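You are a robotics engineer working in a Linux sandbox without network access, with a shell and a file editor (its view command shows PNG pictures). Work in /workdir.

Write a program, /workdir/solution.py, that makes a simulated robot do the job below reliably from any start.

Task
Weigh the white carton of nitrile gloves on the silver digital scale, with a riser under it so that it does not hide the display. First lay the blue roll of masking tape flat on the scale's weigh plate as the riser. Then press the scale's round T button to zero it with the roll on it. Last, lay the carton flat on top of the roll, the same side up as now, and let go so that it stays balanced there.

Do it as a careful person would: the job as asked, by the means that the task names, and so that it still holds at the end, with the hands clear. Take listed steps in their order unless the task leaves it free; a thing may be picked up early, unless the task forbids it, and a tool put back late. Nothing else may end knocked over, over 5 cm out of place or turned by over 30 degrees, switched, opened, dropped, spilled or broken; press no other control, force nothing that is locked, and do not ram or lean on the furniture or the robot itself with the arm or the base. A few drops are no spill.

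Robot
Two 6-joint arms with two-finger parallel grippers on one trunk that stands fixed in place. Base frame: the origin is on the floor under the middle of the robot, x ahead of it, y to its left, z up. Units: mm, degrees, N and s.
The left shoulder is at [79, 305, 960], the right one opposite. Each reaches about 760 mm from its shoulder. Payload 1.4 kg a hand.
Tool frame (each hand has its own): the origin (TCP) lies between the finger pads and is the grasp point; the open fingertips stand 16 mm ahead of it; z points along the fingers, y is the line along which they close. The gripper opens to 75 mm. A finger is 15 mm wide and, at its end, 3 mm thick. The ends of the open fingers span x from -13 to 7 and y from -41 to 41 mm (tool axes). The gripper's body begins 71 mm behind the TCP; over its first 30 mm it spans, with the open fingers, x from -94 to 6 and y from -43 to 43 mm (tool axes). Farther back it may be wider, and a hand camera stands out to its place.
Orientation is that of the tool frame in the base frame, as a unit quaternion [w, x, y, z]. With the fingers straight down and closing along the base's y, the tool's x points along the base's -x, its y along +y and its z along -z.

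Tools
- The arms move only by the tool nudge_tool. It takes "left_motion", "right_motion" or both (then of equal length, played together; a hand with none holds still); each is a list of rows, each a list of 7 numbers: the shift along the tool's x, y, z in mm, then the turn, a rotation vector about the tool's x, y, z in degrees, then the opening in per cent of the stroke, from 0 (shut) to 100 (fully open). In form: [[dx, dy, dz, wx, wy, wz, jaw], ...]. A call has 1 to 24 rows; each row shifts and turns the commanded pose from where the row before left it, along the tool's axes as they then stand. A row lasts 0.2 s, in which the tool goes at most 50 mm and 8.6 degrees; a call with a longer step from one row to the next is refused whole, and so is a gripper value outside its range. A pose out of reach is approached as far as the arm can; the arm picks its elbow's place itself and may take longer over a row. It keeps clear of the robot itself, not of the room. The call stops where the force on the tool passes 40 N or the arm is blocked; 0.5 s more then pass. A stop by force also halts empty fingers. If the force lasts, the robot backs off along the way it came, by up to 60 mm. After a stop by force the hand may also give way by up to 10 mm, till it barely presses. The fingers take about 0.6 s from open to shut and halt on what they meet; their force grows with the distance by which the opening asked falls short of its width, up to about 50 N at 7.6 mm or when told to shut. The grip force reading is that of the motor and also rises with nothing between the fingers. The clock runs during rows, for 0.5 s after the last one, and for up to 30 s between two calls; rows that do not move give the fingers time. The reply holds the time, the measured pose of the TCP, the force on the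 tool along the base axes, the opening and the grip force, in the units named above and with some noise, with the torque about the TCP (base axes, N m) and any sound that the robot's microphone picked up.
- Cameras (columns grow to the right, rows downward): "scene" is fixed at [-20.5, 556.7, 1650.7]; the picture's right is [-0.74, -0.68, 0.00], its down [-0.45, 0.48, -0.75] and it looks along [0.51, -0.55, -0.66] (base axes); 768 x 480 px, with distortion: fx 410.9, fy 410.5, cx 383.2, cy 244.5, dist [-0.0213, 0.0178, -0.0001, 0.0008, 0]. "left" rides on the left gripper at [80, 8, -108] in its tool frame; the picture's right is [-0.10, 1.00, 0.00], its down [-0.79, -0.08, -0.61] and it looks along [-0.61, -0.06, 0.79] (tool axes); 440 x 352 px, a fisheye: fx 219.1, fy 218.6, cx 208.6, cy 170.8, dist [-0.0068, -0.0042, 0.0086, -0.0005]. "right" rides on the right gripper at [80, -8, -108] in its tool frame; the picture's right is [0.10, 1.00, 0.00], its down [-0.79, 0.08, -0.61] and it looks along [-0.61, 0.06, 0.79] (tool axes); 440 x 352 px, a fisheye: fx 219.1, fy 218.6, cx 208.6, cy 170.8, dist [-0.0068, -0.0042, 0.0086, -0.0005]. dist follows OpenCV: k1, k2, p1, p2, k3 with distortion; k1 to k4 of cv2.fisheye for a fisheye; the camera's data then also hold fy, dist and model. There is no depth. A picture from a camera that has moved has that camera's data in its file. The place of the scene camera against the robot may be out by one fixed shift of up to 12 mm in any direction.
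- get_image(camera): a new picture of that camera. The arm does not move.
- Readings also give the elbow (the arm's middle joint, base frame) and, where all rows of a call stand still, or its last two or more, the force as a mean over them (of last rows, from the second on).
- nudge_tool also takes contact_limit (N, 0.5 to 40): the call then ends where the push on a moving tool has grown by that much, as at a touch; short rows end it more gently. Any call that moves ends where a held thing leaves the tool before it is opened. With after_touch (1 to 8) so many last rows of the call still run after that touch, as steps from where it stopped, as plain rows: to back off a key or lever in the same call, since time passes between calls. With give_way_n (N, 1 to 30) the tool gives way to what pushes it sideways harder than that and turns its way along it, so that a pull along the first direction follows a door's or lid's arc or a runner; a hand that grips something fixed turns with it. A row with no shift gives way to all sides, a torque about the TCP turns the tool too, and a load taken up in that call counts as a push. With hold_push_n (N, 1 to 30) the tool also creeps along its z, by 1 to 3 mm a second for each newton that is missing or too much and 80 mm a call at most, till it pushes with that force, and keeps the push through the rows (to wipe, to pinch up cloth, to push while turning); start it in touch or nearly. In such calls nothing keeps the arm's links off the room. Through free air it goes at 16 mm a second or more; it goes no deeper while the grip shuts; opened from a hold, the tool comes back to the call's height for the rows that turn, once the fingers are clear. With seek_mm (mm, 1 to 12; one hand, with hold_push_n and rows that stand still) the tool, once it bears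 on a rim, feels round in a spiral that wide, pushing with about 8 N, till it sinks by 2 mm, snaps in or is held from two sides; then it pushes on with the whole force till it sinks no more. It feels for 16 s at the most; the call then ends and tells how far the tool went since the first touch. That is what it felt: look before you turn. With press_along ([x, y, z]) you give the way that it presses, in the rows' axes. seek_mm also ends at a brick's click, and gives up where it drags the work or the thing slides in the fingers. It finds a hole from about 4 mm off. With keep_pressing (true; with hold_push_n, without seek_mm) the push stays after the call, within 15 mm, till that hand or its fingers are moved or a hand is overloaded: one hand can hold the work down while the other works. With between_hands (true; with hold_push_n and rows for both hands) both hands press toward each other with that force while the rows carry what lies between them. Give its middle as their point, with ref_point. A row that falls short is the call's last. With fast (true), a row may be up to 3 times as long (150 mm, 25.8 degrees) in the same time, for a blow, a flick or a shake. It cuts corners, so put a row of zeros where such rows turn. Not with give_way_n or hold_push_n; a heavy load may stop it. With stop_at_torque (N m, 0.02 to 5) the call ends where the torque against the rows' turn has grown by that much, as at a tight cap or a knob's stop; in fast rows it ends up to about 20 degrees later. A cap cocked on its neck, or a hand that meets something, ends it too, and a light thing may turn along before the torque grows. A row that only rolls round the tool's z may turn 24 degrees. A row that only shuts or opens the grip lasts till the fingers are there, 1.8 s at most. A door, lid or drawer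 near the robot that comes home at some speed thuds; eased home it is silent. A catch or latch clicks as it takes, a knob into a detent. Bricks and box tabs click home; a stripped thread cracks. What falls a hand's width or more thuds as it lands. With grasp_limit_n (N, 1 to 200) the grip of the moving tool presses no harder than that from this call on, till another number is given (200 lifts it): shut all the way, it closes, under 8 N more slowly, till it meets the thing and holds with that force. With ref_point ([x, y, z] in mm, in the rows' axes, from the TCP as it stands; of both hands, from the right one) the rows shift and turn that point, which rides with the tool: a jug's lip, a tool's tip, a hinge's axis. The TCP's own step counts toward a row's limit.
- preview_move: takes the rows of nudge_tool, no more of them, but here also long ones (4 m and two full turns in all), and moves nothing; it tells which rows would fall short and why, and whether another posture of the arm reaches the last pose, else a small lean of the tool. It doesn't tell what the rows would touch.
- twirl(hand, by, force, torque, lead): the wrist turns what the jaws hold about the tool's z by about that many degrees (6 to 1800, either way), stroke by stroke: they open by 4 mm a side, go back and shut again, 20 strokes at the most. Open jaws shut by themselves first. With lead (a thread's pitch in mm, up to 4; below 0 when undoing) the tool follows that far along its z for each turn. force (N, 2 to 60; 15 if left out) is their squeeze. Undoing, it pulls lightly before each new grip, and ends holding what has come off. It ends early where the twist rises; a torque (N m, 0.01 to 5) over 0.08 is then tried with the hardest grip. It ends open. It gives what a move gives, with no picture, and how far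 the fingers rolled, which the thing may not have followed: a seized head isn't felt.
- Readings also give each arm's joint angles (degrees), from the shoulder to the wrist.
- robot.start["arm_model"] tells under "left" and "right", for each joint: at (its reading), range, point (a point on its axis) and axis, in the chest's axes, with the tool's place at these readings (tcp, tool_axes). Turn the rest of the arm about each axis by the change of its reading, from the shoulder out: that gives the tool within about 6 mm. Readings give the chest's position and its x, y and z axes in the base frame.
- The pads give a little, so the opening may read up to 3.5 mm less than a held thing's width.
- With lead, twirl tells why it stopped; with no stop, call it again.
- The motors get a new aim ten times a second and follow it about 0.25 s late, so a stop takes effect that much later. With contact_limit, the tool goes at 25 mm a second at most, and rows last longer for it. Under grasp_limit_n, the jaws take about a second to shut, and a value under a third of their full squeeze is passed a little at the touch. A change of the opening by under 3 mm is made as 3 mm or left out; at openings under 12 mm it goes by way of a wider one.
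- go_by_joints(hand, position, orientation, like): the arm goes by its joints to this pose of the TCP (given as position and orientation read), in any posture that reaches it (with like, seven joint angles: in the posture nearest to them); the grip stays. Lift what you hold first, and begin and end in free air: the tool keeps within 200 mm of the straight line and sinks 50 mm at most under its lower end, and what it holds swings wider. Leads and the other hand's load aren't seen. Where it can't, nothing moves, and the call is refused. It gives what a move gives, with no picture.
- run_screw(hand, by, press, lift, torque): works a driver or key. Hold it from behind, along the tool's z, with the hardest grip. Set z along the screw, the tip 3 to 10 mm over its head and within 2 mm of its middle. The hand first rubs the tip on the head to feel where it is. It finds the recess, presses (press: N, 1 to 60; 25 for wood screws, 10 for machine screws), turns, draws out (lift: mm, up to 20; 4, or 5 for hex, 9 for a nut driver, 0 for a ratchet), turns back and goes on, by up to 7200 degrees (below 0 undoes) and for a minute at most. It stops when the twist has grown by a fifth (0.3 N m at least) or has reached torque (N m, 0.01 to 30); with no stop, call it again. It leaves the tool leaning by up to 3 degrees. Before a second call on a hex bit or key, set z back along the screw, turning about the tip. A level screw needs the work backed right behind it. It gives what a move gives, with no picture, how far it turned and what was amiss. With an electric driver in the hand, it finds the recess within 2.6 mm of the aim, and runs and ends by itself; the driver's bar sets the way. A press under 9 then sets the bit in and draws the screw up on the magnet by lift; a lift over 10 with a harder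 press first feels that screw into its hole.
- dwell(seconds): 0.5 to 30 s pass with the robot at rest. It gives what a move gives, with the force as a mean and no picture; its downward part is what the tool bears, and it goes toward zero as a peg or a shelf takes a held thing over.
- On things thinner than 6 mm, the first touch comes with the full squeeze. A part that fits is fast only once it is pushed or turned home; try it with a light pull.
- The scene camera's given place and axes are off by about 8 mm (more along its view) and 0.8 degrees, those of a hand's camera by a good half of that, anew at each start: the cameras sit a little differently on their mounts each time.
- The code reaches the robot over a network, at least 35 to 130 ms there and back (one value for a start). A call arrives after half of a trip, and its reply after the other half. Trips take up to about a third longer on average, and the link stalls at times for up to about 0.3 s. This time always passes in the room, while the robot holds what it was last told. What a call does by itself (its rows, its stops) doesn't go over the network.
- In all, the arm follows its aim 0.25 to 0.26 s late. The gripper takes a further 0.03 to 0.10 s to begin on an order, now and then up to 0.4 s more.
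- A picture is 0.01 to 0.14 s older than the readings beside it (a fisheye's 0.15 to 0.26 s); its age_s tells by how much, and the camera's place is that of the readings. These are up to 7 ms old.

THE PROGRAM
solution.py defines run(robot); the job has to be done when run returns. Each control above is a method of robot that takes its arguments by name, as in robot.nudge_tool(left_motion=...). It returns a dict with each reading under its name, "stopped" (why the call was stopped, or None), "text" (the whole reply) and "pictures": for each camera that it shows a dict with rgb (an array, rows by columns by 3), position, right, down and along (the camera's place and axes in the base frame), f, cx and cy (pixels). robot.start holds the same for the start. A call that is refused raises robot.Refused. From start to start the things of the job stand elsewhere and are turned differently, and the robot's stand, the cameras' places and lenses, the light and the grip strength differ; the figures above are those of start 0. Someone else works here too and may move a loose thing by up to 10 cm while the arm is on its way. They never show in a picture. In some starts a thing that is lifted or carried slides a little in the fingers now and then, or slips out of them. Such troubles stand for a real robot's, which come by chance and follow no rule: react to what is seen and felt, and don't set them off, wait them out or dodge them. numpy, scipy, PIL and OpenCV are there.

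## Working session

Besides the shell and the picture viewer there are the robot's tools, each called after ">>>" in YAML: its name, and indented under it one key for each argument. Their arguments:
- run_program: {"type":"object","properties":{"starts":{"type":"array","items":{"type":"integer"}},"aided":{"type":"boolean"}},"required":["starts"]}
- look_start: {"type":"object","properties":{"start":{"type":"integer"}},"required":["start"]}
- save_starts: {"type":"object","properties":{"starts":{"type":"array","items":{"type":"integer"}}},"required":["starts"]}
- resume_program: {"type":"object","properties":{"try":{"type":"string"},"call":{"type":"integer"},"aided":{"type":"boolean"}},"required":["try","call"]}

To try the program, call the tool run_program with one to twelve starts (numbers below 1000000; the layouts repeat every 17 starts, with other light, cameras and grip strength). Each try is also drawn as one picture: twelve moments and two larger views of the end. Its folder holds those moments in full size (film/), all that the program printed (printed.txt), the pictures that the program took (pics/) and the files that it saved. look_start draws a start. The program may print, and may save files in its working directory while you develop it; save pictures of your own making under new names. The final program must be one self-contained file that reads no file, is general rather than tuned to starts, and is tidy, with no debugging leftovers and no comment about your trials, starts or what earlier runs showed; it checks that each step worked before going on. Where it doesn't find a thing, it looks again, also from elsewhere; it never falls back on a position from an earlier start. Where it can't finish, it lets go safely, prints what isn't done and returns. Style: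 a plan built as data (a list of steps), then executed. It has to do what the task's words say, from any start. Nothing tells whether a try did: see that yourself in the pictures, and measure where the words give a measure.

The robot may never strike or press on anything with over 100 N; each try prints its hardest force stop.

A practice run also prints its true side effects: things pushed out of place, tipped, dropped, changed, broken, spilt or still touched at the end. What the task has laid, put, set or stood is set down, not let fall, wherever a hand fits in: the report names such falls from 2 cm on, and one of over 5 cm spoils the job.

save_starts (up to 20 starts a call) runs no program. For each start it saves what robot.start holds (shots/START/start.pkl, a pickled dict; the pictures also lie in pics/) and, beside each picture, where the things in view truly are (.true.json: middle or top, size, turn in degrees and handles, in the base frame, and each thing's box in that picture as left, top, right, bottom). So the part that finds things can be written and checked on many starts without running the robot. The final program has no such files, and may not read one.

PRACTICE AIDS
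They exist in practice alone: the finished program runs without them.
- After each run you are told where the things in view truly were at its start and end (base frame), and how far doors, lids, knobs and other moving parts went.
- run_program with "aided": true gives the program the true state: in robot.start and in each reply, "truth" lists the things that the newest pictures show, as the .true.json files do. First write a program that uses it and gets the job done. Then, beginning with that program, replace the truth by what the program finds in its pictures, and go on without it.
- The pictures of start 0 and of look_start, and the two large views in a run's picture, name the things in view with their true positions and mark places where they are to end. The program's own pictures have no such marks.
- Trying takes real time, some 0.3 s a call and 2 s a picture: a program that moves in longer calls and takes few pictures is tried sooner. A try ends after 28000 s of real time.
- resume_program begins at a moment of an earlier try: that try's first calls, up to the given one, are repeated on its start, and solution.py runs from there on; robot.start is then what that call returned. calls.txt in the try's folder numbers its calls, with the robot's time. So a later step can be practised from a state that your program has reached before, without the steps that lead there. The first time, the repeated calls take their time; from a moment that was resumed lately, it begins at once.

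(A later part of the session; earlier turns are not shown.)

```bash
cd /workdir/dev; cat p8_job.py
```

```text
# ---------------------------------------------------------------- the job

THINGS = ("scale", "roll", "carton")
ROLL_OUTLINE = np.vstack([arc(height * UP, ROLL_RADIUS, 0, 345, 24) for height in (0, ROLL_HEIGHT)])
SCALE_FRONT = np.vstack([arc(BUTTON, 16, 0, 345, 24), *DISPLAY_SIDES, SCALE_SIDES[0]])
CARTON_HEIGHTS = [CARTON_ON_BIN, *(floor + CARTON_HALF[2] for floor in (PLATE + ROLL_HEIGHT, BENCH, PLATE))]
ZERO_WIDTH = (20, 38)  # "0 g" is this wide on the display; three digits are wider


def slant(pose):
    return math.degrees(math.acos(min(1.0, pose.R[2, 2])))


def levelled(pose, about):
    """The pose made level by a turn about this point of the thing."""
    return pose.turned(turn_between(pose.R[:, 2], UP), pose(about))


def carton_height(carton):
    return min(CARTON_HEIGHTS, key=lambda height: abs(height - carton.p[2]))


def has_moved(before, after):
    return flat_distance(before.p, after.p) > 20 or abs(wrap(after.yaw - before.yaw)) > 5


@dataclass
class Load:
    """A thing in the fingers: how it lies there, the least opening that holds it, and how it was taken."""
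    name: str
    held: Pose
    thickness: float
    first_held: Pose
    first_joints: np.ndarray


class Job:
    def __init__(self, robot):
        self.robot = robot
        readings = dict(robot.start)
        self.arms = [Arm(robot, hand, readings) for hand in ("left", "right")]
        self.scene = Scene()
        self.load, self.carton_grip, self.plate_seen_by = None, None, None
        self.carton_shift = level([0, 0, 0])
        self.vain_presses, self.tried_grips, self.roll_leeway = 0, [], 30
        self.done = set()

    # Getting about

    def travel(self, arm, goal, within=None):
        """Move an empty hand through free air; it draws in first where the direct way passes too near a thing."""
        start, chain = arm.pose, arm.kinematics
        tucks = [resting(arm, heading(outward(arm, pose.p))) for pose in (start, goal)]

        def room(via):
            joints = [chain.inverse(pose)[0] for pose in (start, *via, goal)]
            return min(self.scene.gap(chain.forward(a + share * (b - a)), arm.jaw)
                       for a, b in zip(joints, joints[1:]) for share in np.linspace(0, 1, 15))

        enough = min(35, self.scene.gap(start, arm.jaw), self.scene.gap(goal, arm.jaw)) - 5
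        for pose in max(([], tucks[:1], tucks[1:], tucks), key=lambda via: min(room(via), enough)):
            arm.move(pose, straight=False)
        arm.move(goal, straight=False, within=within)

    def rest(self, arm):
        if np.linalg.norm(arm.pose.p - parked(arm).p) > 40:
            self.travel(arm, parked(arm))

    def use(self, arm):
        """Make this the working arm, with the other one out of its way."""
        self.arm = arm
        for other in self.arms:
            if other is not arm:
                self.rest(other)

    def by_preference(self):
        return sorted(self.arms, key=lambda arm: arm is not self.arm)

    def vantage(self, view, points, stands):
        """Of these poses for the working hand, the one in which most of the points would be in sight."""
        now = self.arm.pose
        return max(stands, key=lambda stand: view.sample(view.light, (now @ stand.inv())(points))[1].mean().round(1))

    # Seeing

    def see_roll(self, view, arm, expected=None, half=(140, 140)):
        found = find_roll(view, self.scene.roll.p if expected is None else expected, half)
        TRACE("found", "roll", found)
        if not found:
            return False
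        height = min(PLATE, self.scene.under(found.pose.p, "roll"))
        if arm and slant(found.pose) > 4 + 2 * view.doubt[1]:
            self.scene.roll = found.pose
        else:
            self.scene.roll = level(arm.learn(view, found, height).p if arm else view.at_height(found.pose.p, height))
        return True

    def see_scale(self, view, arm, expected=None, half=(120, 120)):
        found = find_scale(view, expected or self.scene.scale, half)
        TRACE("found", "scale", found)
        if found and arm:
            self.scene.scale = levelled(arm.learn(view, found, PLATE), BUTTON)
        elif found:
            self.scene.scale = self.scene.fixed_scale = level(view.at_height(found.pose.p, PLATE), found.pose.yaw)
        return bool(found)

    def see_carton(self, view, arm, near=False):
        """Find the printed side about where the carton was; `near` if that was a moment ago."""
        was = self.scene.carton
        if near:
            found = find_carton(view, SIDE, was, (25, 15), depths=(0, -10, 10))
        else:
            found = find_carton(view, SIDE, was, (90, 60), depths=range(-60, 61, 15), rolls=(0, -4, 4))
        return self.note_carton(found, view, arm)

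    def sweep_for_carton(self, view, arm):
        if not arm:
            return self.track_carton(view)
        return any(self.note_carton(sweep_for_side(view, height), view, arm) for height in CARTON_HEIGHTS[:3])

    def note_carton(self, found, view, arm):
        """Note where a hand sees the carton; if that lies level on something known, the arm learns from it."""
        TRACE("found", "carton", found)
        if not found:
            return False
        carton, height = found.pose, carton_height(found.pose)
        if slant(carton) < 4 + 2 * view.doubt[1]:
            carton = levelled(arm.learn(view, found, height), SIDE.frame.p)
        self.scene.carton = carton
        if height == CARTON_ON_BIN or not self.scene.bin:
            self.scene.bin = at_level(carton, BIN_MIDDLE) @ self.carton_shift.inv()
        return True

    def track_carton(self, view):
        """See with the fixed camera how far the carton has shifted from its first place, square on the bin."""
        scene, was = self.scene, self.carton_shift
        found = sweep_for_top(view, CARTON_ON_BIN) or sweep_for_side(view, CARTON_ON_BIN)
        TRACE("found", "carton", found)
        if not found or carton_height(found.pose) != CARTON_ON_BIN:
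            return False
        carton = level(view.at_height(found.pose.p, CARTON_ON_BIN), found.pose.yaw)
        scene.fixed_bin = scene.fixed_bin or at_level(carton, BIN_MIDDLE)
        scene.bin = scene.bin or scene.fixed_bin
        self.carton_shift = at_level(scene.fixed_bin, CARTON_ON_BIN).inv() @ carton
        TRACE("shift", self.carton_shift.p, self.carton_shift.yaw)
        if not scene.carton or has_moved(was, self.carton_shift):
            scene.carton = squared(scene) @ self.carton_shift
        return True

    def scene_view(self):
        picture = self.robot.get_image(camera="scene")["pictures"]["scene"]
        return View(picture, camera_pose(picture), (15, 0.8))

    def views(self, fixed):
        """Pictures of the whole bench: from the fixed camera if asked, then from both hands in several places."""
        if fixed:
            yield self.scene_view(), None
        for azimuth in (0, -25, 20, -45):
            for arm in self.arms:
                self.use(arm)
                self.travel(arm, resting(arm, azimuth * arm.side).shifted(40 * UP))
                yield arm.look(), arm

    def not_in(self, view, arm, names):
        """Look all over this picture for these things; returns those that it does not show."""
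        finders = {"scale": lambda: self.see_scale(view, arm, level(WORK_AREA + PLATE * UP), WORK_HALF),
                   "roll": lambda: self.see_roll(view, arm, WORK_AREA + (BENCH + 9) * UP, WORK_HALF),
                   "carton": lambda: self.sweep_for_carton(view, arm)}
        return [name for name in names if not finders[name]()]

    def search(self, *names, fixed=True):
        for view, arm in self.views(fixed):
            names = self.not_in(view, arm, names)
            if not names:
                return
        raise Trouble(f"cannot find the {' or the '.join(names)}")

    def inspect(self, name):
        """Look down on the scale or the roll from nearby, else all over the bench; returns the near picture."""
        arm, see = self.arm, self.see_scale if name == "scale" else self.see_roll
        for failures, nearest in enumerate((120, 170, 140)):
            if failures:
                self.search(name, fixed=failures == 1)
                self.use(arm)
            self.travel(arm, overlooking(self.scene, arm, getattr(self.scene, name).p, nearest))
            view = arm.look()
            if see(view, arm):
                return view
            if name == "scale" and self.see_roll(view, arm) and self.display_is_covered():
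                break
        return None

    def display_is_covered(self):
        return flat_distance(self.scene.roll.p, self.scene.scale(DISPLAY)) < ROLL_RADIUS + DISPLAY_HALF[1]

    def inspect_plate(self):
        """Find the scale and the roll, in one picture if that can be; returns the scale's picture, if any."""
        view, self.plate_seen_by = self.inspect("scale"), self.arm
        if not (view and self.see_roll(view, self.arm)):
            self.inspect("roll")
        TRACE("offset", self.scene.scale.inv()(self.scene.roll.p))
        return view

    # Holding

    def grasp(self, name, held, middle, thickness):
        self.arm.grip(0)
        self.arm.load_at = held(middle)
        self.load = Load(name, held, thickness, held, self.arm.joints)
        self.check_grip()

    def check_grip(self):
        if self.arm.opening < self.load.thickness:
            raise Trouble(f"the {self.load.name} is not in the fingers")

    def look_in_hand(self):
        """Measure how the held thing lies in the fingers; returns the picture with that thing left out."""
        self.check_grip()
        view, hand, load = self.arm.look(), self.arm.pose, self.load
        if load.name == "roll":
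            outline = ROLL_OUTLINE
            found = fit_roll(view, hand @ load.held, vec(6, 6, 6, 7, 7, 0.1))
            found = found if found.quality > 0.5 else None
        else:
            outline = box_corners(CARTON_HALF)
            found = find_carton(view, SIDE, hand @ load.held, (25, 20), depths=(0, -12, 12), rolls=(0, -6, 6))
        TRACE("held", self, found)
        if found:
            load.held = hand.inv() @ found.pose
        view.hide((hand @ load.held)(outline))
        return view

    def bring(self, pose, **how):
        """Move the held thing to this pose."""
        self.arm.move(pose @ self.load.held.inv(), **how)
        self.check_grip()

    def set_down(self, pose):
        """Lower the held thing a little past where it should touch, ease off, let go and draw away."""
        arm, load = self.arm, self.load
        arm.move(pose.shifted(-3 * UP) @ load.held.inv(), step=6, touching=True, weight=0)
        if arm.opening >= load.thickness and (arm.pose @ load.held).p[2] > pose.p[2] + 15:
            raise Trouble(f"the {load.name} did not get down")
        self.release()

    def release(self):
        arm, load = self.arm, self.load
        arm.relax()
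        hand, self.load = arm.pose, None
        thing, (middle, half) = hand @ load.held, BOXES[load.name]
        height = self.scene.under(thing.p, load.name) + half[2] - middle[2]
        setattr(self.scene, load.name, at_level(thing, height))
        arm.grip(ROLL_JAW if load.name == "roll" else STROKE)
        self.withdraw(hand)

    def withdraw(self, hand):
        """Draw the open fingers from this pose off the carton's end, or else up and back."""
        arm, grip, self.carton_grip = self.arm, self.carton_grip, None
        if grip:
            arm.move(beside_carton(hand @ grip.inv(), grip, 14), step=8, touching=True)
            arm.move(facing_carton(hand @ grip.inv(), grip, 70), touching=True)
        else:
            arm.move(over_roll(arm, hand), step=15, touching=True)

    def put_down(self, place):
        """Carry the held thing over whatever is in the way, and set it down at this place."""
        load = self.load
        now = self.arm.pose @ load.held
        clear = carried(self.scene, now, self.carton_grip).p[2] if self.carton_grip else PLATE + 25
        for pose, height, within in ((now, clear, 10), (place, clear, 5), (place, place.p[2] + 10, 4)):
            self.bring(at_level(pose, height), step=50, within=within, weight=WEIGHTS[load.name])
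        self.set_down(place)

    def let_go(self):
        """After trouble: put what is still held back where it was, and get the hand into free air."""
        arm, load = self.arm, self.load
        arm.take_in(self.robot.dwell(seconds=0.6))
        if load and arm.opening >= load.thickness:
            self.put_down(arm.kinematics.forward(load.first_joints + arm.offsets) @ load.first_held)
        elif load:
            self.release()
        else:
            arm.relax()
            if self.carton_grip or self.scene.gap(arm.pose, arm.opening) < 15:
                self.withdraw(arm.pose)

    # Getting ready

    def survey(self):
        """Take in what the fixed camera shows while the hands are still out of its way."""
        self.not_in(self.scene_view(), None, THINGS)

    def raise_hands(self):
        for arm in self.arms:
            if arm.pose.p[2] < BENCH + 60:
                arm.move(Pose(vec(*arm.pose.p[:2], BENCH + 70), arm.pose.R))
            for azimuth in (None, 0):
                arm.move(resting(arm, azimuth), straight=False)
                if arm.find_camera():
                    break

    def hands_are_up(self):
        return all(arm.pose.p[2] > BENCH + 100 for arm in self.arms)

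    def find_things(self):
        missing = [name for name in THINGS if not getattr(self.scene, name)]
        if missing:
            self.search(*missing)

    def things_are_found(self):
        return all(getattr(self.scene, name) for name in THINGS)

    # The roll

    def lay_roll(self):
        self.use(min(self.arms, key=lambda arm: flat_distance(arm.kinematics.base, self.scene.roll.p)))
        self.inspect("roll")
        self.inspect("scale")
        for _ in range(2):
            arm, target = plan_roll_move(self.scene, self.arms)
            self.use(arm)
            self.take_roll(target)
            self.carry_roll(target)
            if not target.any():
                break

    def take_roll(self, target):
        arm, scene, take = self.arm, self.scene, None
        arm.grip(ROLL_JAW)
        for looks in range(10):
            if not (take and take.works(scene, arm, scene.roll, 2)):
                take = plan_roll_carry(scene, arm, scene.roll, scene.scale(target))[1]
                TRACE("take", take)
            if not take:
                raise Trouble(f"the {arm.hand} hand cannot reach the roll")
            grip = take.hand(scene.roll)
            if looks > 2 and np.linalg.norm(over_roll(arm, grip).p - arm.pose.p) < 5:
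                break
            self.travel(arm, over_roll(arm, grip) if looks else backed_off(arm, grip, 80, 100), 3 if looks else None)
            if not self.see_roll(arm.look(), arm):
                raise Trouble("the roll is not where it was")
        else:
            raise Trouble("the hand did not get over the roll")
        arm.move(grip, step=12, within=4)
        if self.see_roll(arm.look(), arm) and np.linalg.norm(take.hand(scene.roll).p - arm.pose.p) > 10:
            raise Trouble("the fingers did not get astride the roll")
        self.grasp("roll", roll_grip(take.side, take.tilt).inv(), ROLL_HEIGHT / 2 * UP, 8)
        arm.move(over_roll(arm, grip), step=15, weight=WEIGHTS["roll"])

    def carry_roll(self, target):
        arm, scene = self.arm, self.scene

        def release():
            hand = plan_roll_release(scene, arm, scene.scale(target), self.load.held, 2)[1]
            if not hand:
                raise Trouble(f"the {arm.hand} hand cannot bring the roll there")
            return hand

        view = self.look_in_hand()
        for height in (28, 45, 70) if not target.any() else ():
            hand = release().shifted(height * UP)
            stands = [hand.shifted(scene.scale.R @ [-back, aside, 0])
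                      for back in (40, 70, 100, 130) for aside in (0, -40, 40)]
            stands = [stand for stand in stands if scene.allows(arm, [stand], 20, 4, 15, "roll")]
            arm.move(self.vantage(view, scene.scale(SCALE_FRONT), stands or [over_roll(arm, hand)]), step=25)
            view = self.look_in_hand()
            if self.see_scale(view, arm):
                break
        arm.move(backed_off(arm, release(), 8, 20 + PLATE - scene.scale(target)[2]), step=25)
        self.look_in_hand()
        hand = release()
        arm.move(backed_off(arm, hand, 3, 10), step=15, within=3)
        self.set_down(hand @ self.load.held)

    def roll_is_on_plate(self):
        self.inspect_plate()
        return self.roll_lies_within(15)

    def roll_lies_within(self, limit):
        return flat_distance(self.scene.roll.p, self.scene.scale.p) < limit and slant(self.scene.roll) < 1

    def insist_on_roll(self, limit):
        """Go back in the plan if the roll no longer lies this near the middle of the plate."""
        if not self.roll_lies_within(limit):
            self.done -= {Job.lay_roll, Job.press_button}
            raise Trouble("the roll has shifted")

    # The button

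    def watch_button(self, half):
        """Find the scale from here and return the picture; failing that, see whether the roll has shifted."""
        view = self.arm.look()
        if self.see_scale(view, self.arm, half=half):
            return view
        if self.see_roll(view, self.arm):
            self.insist_on_roll(25)
        return None

    def press_button(self):
        scene = self.scene
        arm, axes = plan_press(scene, self.by_preference())
        self.use(arm)
        arm.grip(0)
        self.travel(arm, over_button(arm, on_button(scene.scale, axes)))
        if not self.watch_button((120, 120)):
            self.inspect_plate()
            self.insist_on_roll(20)
            self.travel(arm, over_button(arm, on_button(scene.scale, axes)))
        for height in (28, 14):
            arm.move(on_button(scene.scale, axes).shifted(height * UP), step=20, within=2)
            self.watch_button((25, 25))
        press = on_button(scene.scale, axes)
        arm.move(press.shifted(9 * UP), step=8, within=2)
        self.vain_presses, arm.heard = self.vain_presses + 1, ""
        arm.push(press.shifted(-5 * UP), TIP, 1 + 1.5 * self.vain_presses)
        TRACE("snap", arm)
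        arm.move(press.shifted(25 * UP), step=15)
        arm.move(over_button(arm, press))

    def display_shows_zero(self):
        """Read the display; only if it cannot be read does the button's click have to do."""
        view = self.watch_button((120, 120))
        widths = [view and lit_width(view, self.scene.scale)]
        view = self.inspect_plate()
        widths.append(view and lit_width(view, self.scene.scale))
        TRACE("width", widths, self.arm.heard)
        self.insist_on_roll(20)
        legible = [width for width in widths if width and width > ZERO_WIDTH[0]]
        zero = legible[0] < ZERO_WIDTH[1] if legible else "click" in self.arm.heard
        if zero:
            self.vain_presses = 0
        return zero

    # The carton

    def lay_carton(self):
        self.get_carton()
        self.carry_carton()

    def get_carton(self):
        """Take hold of the carton such that it can go on the roll."""
        self.track_carton(self.scene_view())
        for _ in range(8):
            take = plan_carton(self.scene, self.by_preference(), self.tried_grips)
            TRACE("grip plan", take and (take.arm.hand, take.grip(TIP).round(), round(heading(take.grip.R[:, 2])), take.squaring))
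            if not take:
                self.look_at_carton()
                continue
            self.use(take.arm)
            if not take.squaring and self.plate_seen_by is not take.arm:
                self.inspect_plate()
                self.insist_on_roll(20)
            if self.face_carton(take):
                self.tried_grips.append((take.arm, np.sign(take.grip.p[1])))
                self.take_carton(take.grip)
                if not take.squaring:
                    return
                self.put_down(squared(self.scene))
                self.track_carton(self.scene_view())
        raise Trouble("no grip on the carton is within reach")

    def look_at_carton(self):
        arm = self.arm
        self.travel(arm, resting(arm, heading(outward(arm, self.scene.carton.p))).shifted(40 * UP))
        if not self.see_carton(arm.look(), arm):
            self.search("carton", fixed=False)

    def face_carton(self, take):
        """Go up to the carton's printed side; returns whether the take still suits what is seen from there."""
        arm, scene = take.arm, self.scene
        arm.grip(STROKE)
        for room in (90, 40):
            self.travel(arm, facing_carton(scene.carton, take.grip, room))
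            self.track_carton(self.scene_view())
            if not self.see_carton(arm.look(), arm):
                self.search("carton", fixed=False)
                return False
            if math.isinf(take.cost(scene, 6)):
                return False
        return True

    def take_carton(self, grip):
        arm, scene = self.arm, self.scene
        self.travel(arm, facing_carton(scene.carton, grip, 40), within=5)
        self.carton_grip = grip
        self.straddle_carton(grip)
        self.grasp("carton", arm.pose.inv() @ scene.carton, 0 * UP, 50)
        self.look_in_hand()
        arm.loosen(0.5)

    def straddle_carton(self, grip):
        """Pass the fingers over and under the carton's end, from a run-up that has ended at just the right height."""
        arm, scene = self.arm, self.scene

        def miss(goal):
            arm.move(goal(), step=10)
            was = scene.carton
            if not self.see_carton(arm.look(), arm, near=True) or has_moved(was, scene.carton):
                raise Trouble("the carton is not where it was")
            TRACE("miss", arm.pose(TIP) - goal()(TIP))
            return arm.pose(TIP) - goal()(TIP)

        arm.move(beside_carton(scene.carton, grip, 22), step=25)
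        miss(lambda: beside_carton(scene.carton, grip, 15))
        for _ in range(6):
            off = miss(lambda: beside_carton(scene.carton, grip, 6))
            if abs(off[2]) < 1.6 and np.linalg.norm(off) < 5:
                break
            arm.move(beside_carton(scene.carton, grip, 17), step=15)
        for goal in (lambda: beside_carton(scene.carton, grip, -9), lambda: scene.carton @ grip):
            for _ in range(3):
                if np.linalg.norm(miss(goal)) < 5:
                    break
        if np.linalg.norm(arm.pose.p - (scene.carton @ grip).p) > 10:
            raise Trouble("the fingers did not get around the carton's end")

    def carton_goal(self):
        turn = plan_carton_release(self.scene, self.arm, self.carton_grip, 2)[1]
        if turn is None:
            raise Trouble(f"the {self.arm.hand} hand cannot bring the carton to the roll")
        return on_roll(self.scene, turn)

    def sight_roll(self):
        """Hold the carton short of the roll so as to see that below it; returns whether it is found."""
        arm, scene = self.arm, self.scene
        view = self.look_in_hand()
        for spread in (1.0, 1.5, 0.5):
            over = carried(scene, self.carton_goal(), self.carton_grip) @ self.load.held.inv()
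            stands = [over.shifted(spread * vec(-back, aside, 0)) for back in (30, 60, 90) for aside in (0, -40, 40)]
            stands = [stand for stand in stands if scene.allows(arm, [stand], STROKE, 6, 10, "carton")]
            arm.move(self.vantage(view, scene.roll(ROLL_OUTLINE), stands or [over]), step=160)
            view = self.look_in_hand()
            if self.see_roll(view, arm):
                return True
        return False

    def carry_carton(self):
        """Lay the held carton on the roll.

        The display is out of sight on the way, so a roll that seems off the plate's middle may only be a
        misreading of the arm. The plate is then inspected anew, and the next try allows for more.
        """
        arm, scene, grip, roll = self.arm, self.scene, self.carton_grip, self.scene.roll
        arm.move(arm.pose, weight=WEIGHTS["carton"], touching=True)
        self.bring(carried(scene, scene.carton, grip), step=60, within=8)
        if not (self.sight_roll() and self.roll_lies_within(self.roll_leeway)):
            self.plate_seen_by, self.roll_leeway = None, self.roll_leeway + 12
            raise Trouble("the roll does not show in the middle of the plate")
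        scene.scale = scene.scale.shifted((scene.roll.p - roll.p) * [1, 1, 0])
        self.bring(carried(scene, self.carton_goal(), grip), step=160)
        self.bring(self.carton_goal().shifted(30 * UP), step=80)
        self.look_in_hand()
        carton = self.carton_goal()
        self.bring(carton.shifted(12 * UP), step=60, within=4)
        self.set_down(carton)

    def carton_is_on_roll(self):
        scene = self.scene
        if not self.see_carton(self.arm.look(), self.arm):
            self.search("carton", fixed=False)
        TRACE("offset", scene.roll.inv()(scene.carton.p))
        return (flat_distance(scene.carton.p, scene.roll.p) < 22 and slant(scene.carton) < 1
                and abs(scene.carton.p[2] - on_roll(scene, 0).p[2]) < 8)

    def clear_hands(self):
        for arm in self.arms:
            self.rest(arm)

    def hands_are_clear(self):
        return all(self.scene.gap(arm.pose, arm.opening) > 25 for arm in self.arms)


@dataclass
class Step:
    what: str
    act: Callable
    worked: Callable = None
    tries: int = 2


PLAN = [
    Step("look over the bench", Job.survey),
    Step("raise the hands", Job.raise_hands, Job.hands_are_up),
    Step("find the scale, the roll and the carton", Job.find_things, Job.things_are_found),
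    Step("lay the roll on the weigh plate", Job.lay_roll, Job.roll_is_on_plate, tries=8),
    Step("zero the scale with its T button", Job.press_button, Job.display_shows_zero, tries=6),
    Step("lay the carton on the roll", Job.lay_carton, Job.carton_is_on_roll, tries=5),
    Step("take the hands clear", Job.clear_hands, Job.hands_are_clear),
]


def attempt(job, what, action):
    """Whether the action ran through and did not answer False."""
    try:
        return action(job) in (None, True)
    except (Trouble, job.robot.Refused, np.linalg.LinAlgError, cv2.error) as trouble:
        print(f"While trying to {what}: {trouble}.")
        return False


def carry_out(job, step):
    """Try the step once and check it; returns whether it is safe to go on."""
    TRACE("step", step.what)
    if attempt(job, step.what, step.act) and (not step.worked or attempt(job, step.what, step.worked)):
        job.done.add(step.act)
        return True
    print(f"This has not worked yet: {step.what}.")
    return any(attempt(job, "let go", Job.let_go) for _ in range(3))


def run(robot):
    job = Job(robot)
    tries = {step.what: step.tries for step in PLAN}
    while undone := [step for step in PLAN if step.act not in job.done]:
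        step = undone[0]
        tries[step.what] -= 1
        if tries[step.what] < 0 or not carry_out(job, step):
            if not job.load:
                attempt(job, "take the hands clear", Job.clear_hands)
            print("Not done: " + "; ".join(step.what for step in undone) + ".")
            return
    print("Done: the carton lies on the roll on the zeroed scale.")
```

```bash
cd /workdir/dev; cat p6_arm.py p7_plan.py
```

```text
# ---------------------------------------------------------------- an arm

class Trouble(Exception):
    """A step did not work out as it should."""


def finger_edges(view, opening):
    edges = []
    for side in (-1, 1):
        back = polyline(finger(FINGER_BACK[:4], side, opening), 3)[:-4]
        pad = polyline(finger(FINGER_PAD[:3], side, opening), 3)[1:-4]
        edges += [Edge([view.light / 0.3], line) for line in (back[::side], pad[::-side])]
    return edges


class Arm:
    """An arm and its camera. `pose` is where the hand truly is, as far as the pictures have shown.

    The true joints differ from their readings by offsets. These are estimated with a Kalman filter from
    things that are known to lie level at a known height. The joints are soft, so the command (`aim`) leads
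    them by what they give under the load, by their `friction` in the `sense` they last turned, and by a `bias`.
    """

    OFFSET_DOUBT = vec(1.0, 1.2, 1.5, 2.5, 2.0, 2.0)
    FRICTION = vec(0.19, 0.57, 0.37, 0.35, 0.26, 0.27)
    STIFFNESS = vec(80, 80, 80, 10, 10, 10)  # N m per radian
    HEAVY = 2.0

    def __init__(self, robot, hand, readings):
        self.robot, self.hand, self.readings = robot, hand, readings
        self.side = 1 if hand == "left" else -1
        self.kinematics = Kinematics(robot.start, hand)
        self.mount = self.reported.inv() @ camera_pose(robot.start["pictures"][hand])
        self.offsets, self.covariance = np.zeros(6), np.diag(self.OFFSET_DOUBT ** 2)
        self.last_look = self.joints
        self.aim, self.sense, self.friction, self.bias = self.reported, np.zeros(6), self.FRICTION, np.zeros(6)
        self.weight, self.load_at = 0.0, np.zeros(3)
        self.jaw, self.heard = STROKE, ""

    def reading(self, name):
        return self.readings[f"{self.hand}_{name}"]

    @property
    def reported(self):
        w, x, y, z = self.reading("orientation")
        return Pose(vec(*self.reading("position")), Rotation.from_quat([x, y, z, w]).as_matrix())

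    @property
    def joints(self):
        return self.kinematics.inverse(self.reported)[0]

    @property
    def pose(self):
        return self.kinematics.forward(self.joints + self.offsets)

    @property
    def opening(self):
        return self.reading("gripper_width")

    def slack(self, *poses):
        return min(self.kinematics.inverse(pose, self.offsets)[1] for pose in poses)

    # Seeing

    def effect(self, point):
        """How a thing that the camera sees at the point shifts and turns per degree of each offset."""
        joints = self.joints + self.offsets
        here = self.kinematics.forward(joints).inv()
        changes = [self.kinematics.forward(joints + e) @ here for e in np.eye(6)]
        return np.array([[*(change(point) - point), *rotvec(change.R)] for change in changes]).T

    def look(self):
        travel = np.linalg.norm(self.joints - self.last_look)
        self.loosen(0.08 + min(0.012 * travel, 0.8))
        self.last_look = self.joints
        picture = self.robot.get_image(camera=self.hand)["pictures"][self.hand]
        hand = self.pose
        effect = self.effect(hand.p)
        spread = np.sqrt(np.diag(effect @ self.covariance @ effect.T))
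        view = View(picture, hand @ self.mount, (spread[2] + 3, spread[3:5].max() + 0.5))
        solid = np.vstack([FINGER_BACK, FINGER_BACK * [1, 0, 1], FINGER_PAD])
        for side in (-1, 1):
            view.hide(hand(finger(solid, side, self.opening)))
        view.hide(hand(np.array([[x, y, z] for x in (6, -94) for y in (-66, 66) for z in (-62, -100)])))
        TRACE("look", self, picture, view)
        return view

    def find_camera(self):
        """Correct the camera's place on the gripper by where the open fingers show in its picture."""
        view = View(self.robot.get_image(camera=self.hand)["pictures"][self.hand], self.mount)
        fingers = fit_edges(view, level([0, 0, 0]), vec(5, 5, 5, 0.3, 0.3, 0.3),
                            lambda v, _: finger_edges(v, self.opening), narrowing(14))
        TRACE("fingers", self.hand, fingers.pose.p, fingers.quality)
        if fingers.quality > 0.6:
            self.mount = fingers.pose.inv() @ self.mount
        return fingers.quality > 0.6

    def loosen(self, degrees):
        self.covariance = self.covariance + np.diag((degrees * vec(0.4, 0.6, 0.7, 1, 0.8, 0.8)) ** 2)

    def learn(self, view, sighting, height):
        """Take in that the thing just seen lies level at this height; returns its corrected pose."""
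        seen, before = sighting.pose, self.pose
        miss = vec(height - seen.p[2], *rotvec(turn_between(seen.R[:, 2], UP))[:2])
        effect = self.effect(seen.p)[2:5]
        distance = np.linalg.norm(seen.p - before(self.mount.p))
        noise = sighting.covariance[2:5, 2:5] + np.diag((vec(1.0, 0.5, 0.5) * max(1, distance / 200) ** 2) ** 2)
        expected = effect @ self.covariance @ effect.T
        surprise = miss @ np.linalg.solve(expected + noise, miss)
        TRACE("surprise", float(surprise))
        gain = self.covariance @ effect.T @ np.linalg.inv(expected + noise * max(1, surprise / 25))
        self.offsets = self.offsets + gain @ miss
        self.covariance = (np.eye(6) - gain @ effect) @ self.covariance
        view.pose = self.pose @ self.mount
        TRACE("learn", self, sighting, miss)
        return self.pose @ before.inv() @ seen

    # Moving

    def give(self, joints):
        """Degrees by which each joint gives way to each newton of the load."""
        lever = jacobian(lambda q: self.kinematics.forward(q)(self.load_at)[2:], joints)[1][0]
        return np.degrees(np.degrees(lever) / 1000 / self.STIFFNESS)

    def route(self, goal, straight, step, least=1):
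        """Shares of the way to the goal with the joint readings there, starting and ending gently."""
        start = self.pose
        first, last = (self.kinematics.inverse(pose)[0] for pose in (start, goal))
        turn = rotvec(goal.R @ start.R.T)
        length = max(np.linalg.norm(goal.p - start.p), 6 * np.linalg.norm(turn), 4 * np.abs(last - first).max())
        count = max(least, math.ceil(1.6 * length / step))
        for share in 0.5 - 0.5 * np.cos(np.linspace(0, math.pi, count + 1)[1:]):
            pose = Pose(start.p + share * (goal.p - start.p), rot(share * turn) @ start.R)
            joints = self.kinematics.inverse(pose)[0] if straight else first + share * (last - first)
            yield share, joints - self.offsets

    def aims(self, route, weight):
        """Commands that keep the joints on the route against friction and a load that changes to `weight`."""
        resting, before, aims = self.joints, self.weight, []
        for share, joints in route:
            turning = np.abs(joints - resting) > 0.1
            self.sense = np.where(turning, np.sign(joints - resting), self.sense)
            resting = np.where(turning, joints, resting)
            self.weight = before + share * (weight - before)
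            aims.append(self.within_range(resting + self.lead(resting)))
        return aims

    def within_range(self, joints):
        return np.clip(joints, *(self.kinematics.range + [0.5, -0.5]).T)

    def lead(self, joints):
        return self.bias + self.sense * self.friction + (self.weight * self.give(joints) if self.weight else 0)

    def adapt(self, turned):
        """Learn from how much farther than expected the joints that turned trail their command."""
        miss = (self.kinematics.inverse(self.aim)[0] - self.joints - self.lead(self.joints)) * turned
        TRACE("adapt", self, turned, miss)
        if np.abs(miss).max() < 1.5 + 0.3 * self.weight:
            self.bias = np.clip(self.bias + 0.5 * miss, -1 - 0.3 * self.weight, 1 + 0.3 * self.weight)
            self.friction = np.clip(self.friction + 0.25 * miss * self.sense, 0.3 * self.FRICTION, 3 * self.FRICTION)

    def take_in(self, reply):
        """Note the readings; returns why the robot stopped the call, or None."""
        self.readings.update(reply)
        self.heard += reply.get("heard") or ""
        if reply["stopped"] or any("out of reach" in key for key in reply):
            self.aim, self.sense = self.reported, np.zeros(6)
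        return reply["stopped"]

    def play(self, aims):
        """Pass through these commands, one row each."""
        jaw, rows = float(100 * self.jaw / STROKE), []
        while aims or rows:
            while aims and len(rows) < 18:
                aim, aims = self.kinematics.forward(aims[0]), aims[1:]
                step, self.aim = self.aim.inv() @ aim, aim
                turn = rotvec(step.R)
                parts = math.ceil(max(np.linalg.norm(step.p) / 48, np.linalg.norm(turn) / 8.4, 1e-9))
                rows += [[*map(float, rot(-turn * i / parts) @ step.p / parts), *map(float, turn / parts), jaw]
                         for i in range(parts)]
            stopped = self.take_in(self.robot.nudge_tool(**{f"{self.hand}_motion": rows[:24]}))
            if stopped:
                return stopped
            rows = rows[24:]
        return None

    def convey(self, aims):
        """Pass through these commands by the joints: rows count as blocked while a heavy load bends the wrist."""
        for joints in aims:
            aim = self.kinematics.forward(joints)
            x, y, z, w = map(float, Rotation.from_matrix(aim.R).as_quat())
            reply = self.robot.go_by_joints(hand=self.hand, position=aim.p.tolist(), orientation=[w, x, y, z],
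                                            like=np.insert(joints, 2, 0).tolist())
            self.aim = aim
            if self.take_in(reply):
                return reply["stopped"]
        return self.take_in(self.robot.dwell(seconds=0.8))

    def move(self, goal, straight=True, step=35, within=None, touching=False, weight=None):
        """Go to the goal, there bearing `weight`; with `within`, correct the end till it is that near."""
        weight = self.weight if weight is None else weight
        for _ in range(4 if within else 1):
            least = 1 if weight > self.HEAVY else 1 + round(3 * abs(weight - self.weight))
            before, route = self.joints, list(self.route(goal, straight, step, least))
            aims = self.aims(route, weight)
            stopped = self.convey(aims) if weight > self.HEAVY else self.play(aims + aims[-1:])
            TRACE("move", self, goal, stopped)
            if touching:
                break
            if stopped:
                raise Trouble(f"the {self.hand} arm was stopped ({stopped})")
            miss = np.linalg.norm(self.pose.p - goal.p)
            if miss > 35:
                raise Trouble(f"the {self.hand} hand was held up on its way")
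            self.adapt(np.abs(route[-1][1] - before) > 0.1)
            if not within or miss < within:
                break

    def push(self, goal, point, force):
        """Go to the goal, there bear straight down with this point of the hand, and ease off again."""
        self.load_at = point
        *way, there = self.aims(self.route(goal, True, 6), 0)
        deeper = -force * self.give(self.joints)
        stopped = self.play(way + [there + share * deeper for share in (0.15, 0.4, 0.7, 1, 1)])
        TRACE("move", self, goal, stopped)
        if not stopped:
            self.play([there + deeper / 2, there])

    def relax(self):
        """Let the command come to where the hand is, so that it neither pushes nor pulls."""
        self.weight, self.sense, self.friction, self.bias = 0.0, np.zeros(6), self.FRICTION, np.zeros(6)
        self.convey([self.within_range(self.joints)])
        TRACE("move", self, self.pose, "relax")

    def grip(self, opening):
        self.jaw = opening
        self.play([self.kinematics.inverse(self.aim)[0]] * 3)
        TRACE("grip", self)


# ---------------------------------------------------------------- choosing grips and ways

ROLL_JAW = 48.0
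TIP = vec(7, 0, 16)

# Balls (x, y, z, radius) that stand for the gripper's body, camera and wrist, with some air around them.
BODY = np.array([*([x, y, z, 4] for x in np.linspace(6, -94, 9) for y in (-43, 0, 43) for z in (-71, -86, -101)),
                 [80, 0, -108, 25], [40, 0, -125, 18], *([-44, 0, z, 42] for z in (-125, -155, -185))])
FINGER = np.vstack([polyline(line, 10) for line in (FINGER_BACK, FINGER_BACK * [1, 0, 1], FINGER_PAD, FINGER_FLANK,
                                                    [FINGER_BACK[3], FINGER_FLANK[3]])])

# The middle and the half size of the box around each thing, in its own frame.
BOXES = {"roll": (ROLL_HEIGHT / 2 * UP, vec(ROLL_RADIUS, ROLL_RADIUS, ROLL_HEIGHT / 2)),
         "scale": (SCALE_MIDDLE - 9 * UP, vec(*SCALE_HALF, 9)),
         "carton": (0 * UP, CARTON_HALF),
         "bin": (0 * UP, BIN_HALF)}
TOPS = {"bin": BENCH + 2 * BIN_HALF[2], "roll": PLATE + ROLL_HEIGHT, "scale": PLATE}


def box_gap(points, pose, half):
    outside = np.abs(pose.inv()(points)) - half
    return np.linalg.norm(np.maximum(outside, 0), axis=1) + np.minimum(outside.max(axis=1), 0)


def box_corners(half):
    return np.array(list(product((-1, 1), repeat=3))) * half


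def cheapest(options, works):
    """The (cost, option) of least cost that works; (inf, None) if there is none."""
    return next((pair for pair in sorted(options, key=lambda pair: pair[0]) if works(pair[1])), (math.inf, None))


def outward(arm, point):
    return unit((point - arm.kinematics.base) * [1, 1, 0])


def backed_off(arm, pose, back, up):
    return pose.shifted(up * UP - back * outward(arm, pose.p))


def resting(arm, azimuth=None):
    """The hand drawn in and held high: out to its own side, or facing the azimuth."""
    azimuth = 22 * arm.side if azimuth is None else azimuth
    place = arm.kinematics.base * [1, 1, 0] + rot_z(azimuth) @ [260, 0, BENCH + 190]
    return Pose(place, attitude(azimuth, 35))


def parked(arm):
    """Where an idle hand waits: low enough to leave the fixed camera's sight free."""
    return resting(arm).shifted(-100 * UP)


@dataclass
class Scene:
    """Where the things were last seen. The fixed camera's own places for two of them tell how far apart they are."""
    roll: Pose = None
    scale: Pose = None
    carton: Pose = None
    bin: Pose = None
    fixed_scale: Pose = None
    fixed_bin: Pose = None

    def at_scale(self):
        """The scene for planning at the scale: things at their known heights, and the bin placed from the scale."""
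        scene = Scene(at_level(self.roll, PLATE), at_level(self.scale, PLATE), bin=self.bin)
        if self.fixed_scale and self.fixed_bin:
            placed = scene.scale @ self.fixed_scale.inv() @ self.fixed_bin
            scene.bin = placed if flat_distance(placed.p, self.bin.p) < 65 else self.bin
        return scene

    def gaps(self, hand, opening):
        """The room between the hand and the bench, and each thing on it."""
        fingers = np.vstack([finger(FINGER, side, opening) for side in (-1, 1)])
        points, radii = hand(np.vstack([BODY[:, :3], fingers])), np.r_[BODY[:, 3], np.zeros(len(fingers))]
        gaps = {name: box_gap(points, getattr(self, name) @ level(middle), half)
                for name, (middle, half) in BOXES.items() if getattr(self, name)}
        return {name: (gap - radii).min() for name, gap in {"bench": points[:, 2] - BENCH, **gaps}.items()}

    def gap(self, hand, opening, ignore=None):
        return min(gap for name, gap in self.gaps(hand, opening).items() if name != ignore)

    def allows(self, arm, poses, opening, slack, gap, ignore=None):
        return all(arm.slack(pose) >= slack and self.gap(pose, opening, ignore) >= gap for pose in poses)

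    def under(self, point, ignore):
        """The height of what a thing at this point would lie on."""
        for name, top in TOPS.items():
            pose, (middle, half) = getattr(self, name), BOXES[name]
            if name != ignore and pose and np.all(np.abs(pose.inv()(point) - middle)[:2] < half[:2]):
                return top
        return BENCH


def overlooking(scene, arm, point, nearest=120):
    """A pose from which the hand's camera looks down on the point and what lies in front of it."""
    def hand(option):
        back, up = option
        return backed_off(arm, Pose(point, attitude(heading(outward(arm, point)), 30)), back, up)

    options = [(back + 2 * up, (back, up)) for back in range(nearest, 400, 30) for up in (135, 175, 215)]
    option = cheapest(options, lambda o: scene.allows(arm, [hand(o)], STROKE, 8, 35))[1]
    return hand(option) if option else resting(arm, heading(outward(arm, point)))


def roll_grip(side, tilt, lean=0.0):
    """The hand in the roll's frame: one finger in the hole, one outside, both pointing along the wall."""
    height = 21 + 0.4 * ROLL_JAW * math.sin(math.radians(lean))
    return Pose(vec(0, side * ROLL_WALL, height), rot([-side * lean, 0, 0]) @ attitude(0, tilt))


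def over_roll(arm, grip):
    return backed_off(arm, grip, 22, 42)


@dataclass
class RollTake:
    side: int
    tilt: float
    yaw: float
    lean: float

    def hand(self, roll):
        axes = turn_between(UP, roll.R[:, 2]) @ rot_z(self.yaw)
        return Pose(roll.p, axes) @ roll_grip(self.side, self.tilt, self.lean)

    def works(self, scene, arm, roll, slack):
        hand = self.hand(roll)
        return scene.allows(arm, [hand, over_roll(arm, hand)], ROLL_JAW, slack, 0, "roll")


def plan_roll_take(scene, arm, roll, side, tilt):
    ahead = heading(outward(arm, roll.p))
    options = [(abs(swing) / 25 + lean / 2, RollTake(side, tilt, ahead + swing, lean))
               for swing in range(-60, 61, 10) for lean in (0, 8, 16, 24)]
    return cheapest(options, lambda take: take.works(scene, arm, roll, 5))


def plan_roll_release(scene, arm, place, held, slack):
    """The hand's pose that sets the held roll down at the place; at full stretch it tips or falls short a little."""
    out = outward(arm, place)

    def hand(option):
        swing, tip, short = option
        roll = level(place - short * out, heading(out) + swing)
        return roll.turned(rot(np.cross(out, UP) * tip), roll.p - ROLL_RADIUS * out) @ held.inv()

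    options = [(abs(swing) / 25 + tip / 3 + short / 2, (swing, tip, short))
               for swing in range(-60, 61, 10) for tip in (0, 4, 8, 12) for short in (0, 7)]
    cost, option = cheapest(options, lambda o: scene.allows(
        arm, [hand(o), over_roll(arm, hand(o))], ROLL_JAW, slack, -5, "roll"))
    return cost, option and hand(option)


def plan_roll_carry(scene, arm, roll, place):
    """The cheapest way for one arm to take the roll such that it can also set it down at the place."""
    best = (math.inf, None)
    if max(flat_distance(point, arm.kinematics.base) for point in (roll.p, place)) > 740:
        return best
    for tilt, side in product((35, 40, 30, 45, 22, 49), (arm.side, -arm.side)):
        cost = abs(tilt - 35) / 10 + max(0, tilt - 45) / 4
        if cost < best[0]:
            taking, take = plan_roll_take(scene, arm, roll, side, tilt)
            if cost + taking < best[0]:
                cost += taking + plan_roll_release(scene, arm, place, roll_grip(side, tilt).inv(), 5)[0]
                best = min(best, (cost, take), key=lambda pair: pair[0])
    return best


def plan_roll_move(scene, arms):
    """Which arm moves the roll next and where to, in the scale's frame: the plate, or a stop for the other arm."""
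    options = [(plan_roll_carry(scene, arm, scene.roll, scene.scale.p)[0], arm, 0 * UP) for arm in arms]
    if min(option[0] for option in options) > 7:
        for (first, second), side in product((arms, arms[::-1]), (1, -1)):
            stop = vec(-70, side * (SCALE_HALF[1] + ROLL_RADIUS + 25), BENCH - PLATE)
            place = scene.scale(stop)
            if box_gap(place[None], scene.bin, BIN_HALF)[0] > 2 * ROLL_RADIUS:
                options.append((5 + plan_roll_carry(scene, first, scene.roll, place)[0]
                                + plan_roll_carry(scene, second, level(place), scene.scale.p)[0], first, stop))
    cost, arm, target = min(options, key=lambda option: option[0])
    if math.isinf(cost):
        raise Trouble("the roll or the plate is out of reach")
    return arm, target


def on_button(scale, axes):
    """The hand with the lowest corner of its shut fingers on the button."""
    return Pose(scale(BUTTON + UP) - axes @ TIP, axes)


def over_button(arm, press):
    return backed_off(arm, press, 50, 70)


def plan_press(scene, arms):
    """The arm and the tool axes for pressing the button, rather with reach to spare."""
    options = []
    for (rank, arm), tilt, swing in product(enumerate(arms), range(15, 46, 5), range(-30, 31, 15)):
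        azimuth = heading(outward(arm, scene.scale(BUTTON))) + swing
        press = on_button(scene.scale, attitude(azimuth, tilt))
        options.append((abs(tilt - 25) / 10 + abs(azimuth - scene.scale.yaw) / 40 + abs(swing) / 30 + 1.5 * rank
                        + max(0, 5 - arm.slack(backed_off(arm, press, -15, 28))) / 3, (arm, press)))

    def works(option):
        arm, press = option
        return (scene.allows(arm, [press], 0, 8, 0) and scene.allows(arm, [press.shifted(15 * UP)], 0, 8, 15)
                and scene.allows(arm, [over_button(arm, press)], 0, 5, 25))

    option = cheapest(options, works)[1]
    if not option:
        raise Trouble("the button is out of reach")
    return option[0], option[1].R


def carton_grip(end, swing, depth, bite):
    """The hand in the carton's frame, jaws over and under the left (1) or right (-1) end that overhangs the bin."""
    axes = attitude(-end * swing, 90, -end * 90)
    return Pose(vec(depth - CARTON_HALF[0], end * (CARTON_HALF[1] - bite), 0) - axes @ TIP, axes)


def beside_carton(carton, grip, room):
    """The hand drawn off the carton's end, with this much room at the fingertips."""
    away = unit(vec(0, np.sign(grip.p[1]), 0) - grip.R[:, 2])
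    return carton @ grip.shifted(away * (CARTON_HALF[1] + room - abs(grip(TIP)[1])) / abs(away[1]))


def facing_carton(carton, grip, room):
    """The hand in line with its place beside the carton, but this far in front of the printed side."""
    hand = carton.inv() @ beside_carton(carton, grip, 12)
    return carton @ hand.shifted(vec(-CARTON_HALF[0] - room - hand(TIP)[0], 0, 0))


def on_roll(scene, turn):
    return level(scene.roll.p + (ROLL_HEIGHT + CARTON_HALF[2]) * UP, scene.scale.yaw + turn)


def carried(scene, carton, grip):
    """The carton raised to pass over the bin; higher if the lower finger has to cross the bin too."""
    crossing = grip.p[1] * scene.bin.inv()(scene.scale.p)[1] < 0
    return at_level(carton, CARTON_ON_BIN + (60 if crossing else 38))


def plan_carton_release(scene, arm, grip, spare):
    """The cost of laying the carton on the roll and getting away, and how far to turn it from square for that.

    `spare` is the least that is asked of the joints and of the room beside the bin; more is better.
    """
    scene, best = scene.at_scale(), (math.inf, None)
    for turn in sorted(range(-30, 31, 5), key=abs):
        if abs(turn) / 5 >= best[0]:
            break
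        carton = on_roll(scene, turn)
        hand, inward = carton @ grip, carton.R[:, 1] * -np.sign(grip.p[1])
        poses = [hand, beside_carton(carton, grip, 15), carried(scene, carton, grip) @ grip]
        slack = arm.slack(*poses)
        if slack >= spare:
            gaps = [scene.gaps(pose, STROKE) for pose in (*poses, hand.shifted(5 * inward))]
            room = min(gap["bin"] for gap in gaps[:-1])
            if room >= spare and min(min(gap.values()) for gap in gaps) > 0:
                cost = abs(turn) / 5 + max(0, 25 - room) / 2 + max(0, 10 - slack) / 3
                best = min(best, (cost, turn), key=lambda option: option[0])
    return best


def squared(scene):
    return at_level(scene.bin, CARTON_ON_BIN)


@dataclass
class CartonTake:
    """A grip on the carton, to carry it to the roll or else just to set it square on the bin for a better grip."""
    arm: Arm
    grip: Pose
    squaring: bool

    def reaches(self, scene, spare):
        arm, grip = self.arm, self.grip
        poses = [scene.carton @ grip, beside_carton(scene.carton, grip, 12), facing_carton(scene.carton, grip, 90)]
        return (arm.slack(*poses, carried(scene, scene.carton, grip) @ grip) > spare
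                and scene.gap(poses[0], STROKE, "carton") > min(spare, 8)
                and all(scene.gap(pose, STROKE) > 2 for pose in poses))

    def cost(self, scene, spare):
        if not self.reaches(scene, spare):
            return math.inf
        if self.squaring:
            return 0 if self.reaches(replace(scene, carton=squared(scene)), spare) else math.inf
        return plan_carton_release(scene, self.arm, self.grip, spare)[0]


def plan_carton(scene, arms, failures):
    """The best take, or None: rather by the first arm, and rather not by a hand and end that have failed."""
    options = []
    askew = flat_distance(scene.carton.p, scene.bin.p) > 10 or abs(scene.carton.yaw - scene.bin.yaw) > 6
    for (rank, arm), end, squaring in product(enumerate(arms), (1, -1), {False, askew}):
        for swing, depth, bite in product(range(0, 46, 5), (75, 65, 55, 45, 35), (24, 19)):
            grip = carton_grip(end, swing, depth, bite)
            lift = carried(scene, scene.carton, grip).p[2] - CARTON_ON_BIN
            options.append((abs(swing - 20) / 15 + (75 - depth) / 15 + (24 - bite) / 3 + lift / 10 + 7 * squaring
                            + rank + 3 * failures.count((arm, end)), CartonTake(arm, grip, squaring)))
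    best = (math.inf, None)
    for spare in (12, 7):
        for cost, take in sorted(options, key=lambda option: option[0]):
            cost += 12 - spare
            if cost < best[0]:
                best = min(best, (cost + take.cost(scene, spare), take), key=lambda option: option[0])
    return best[1]
```

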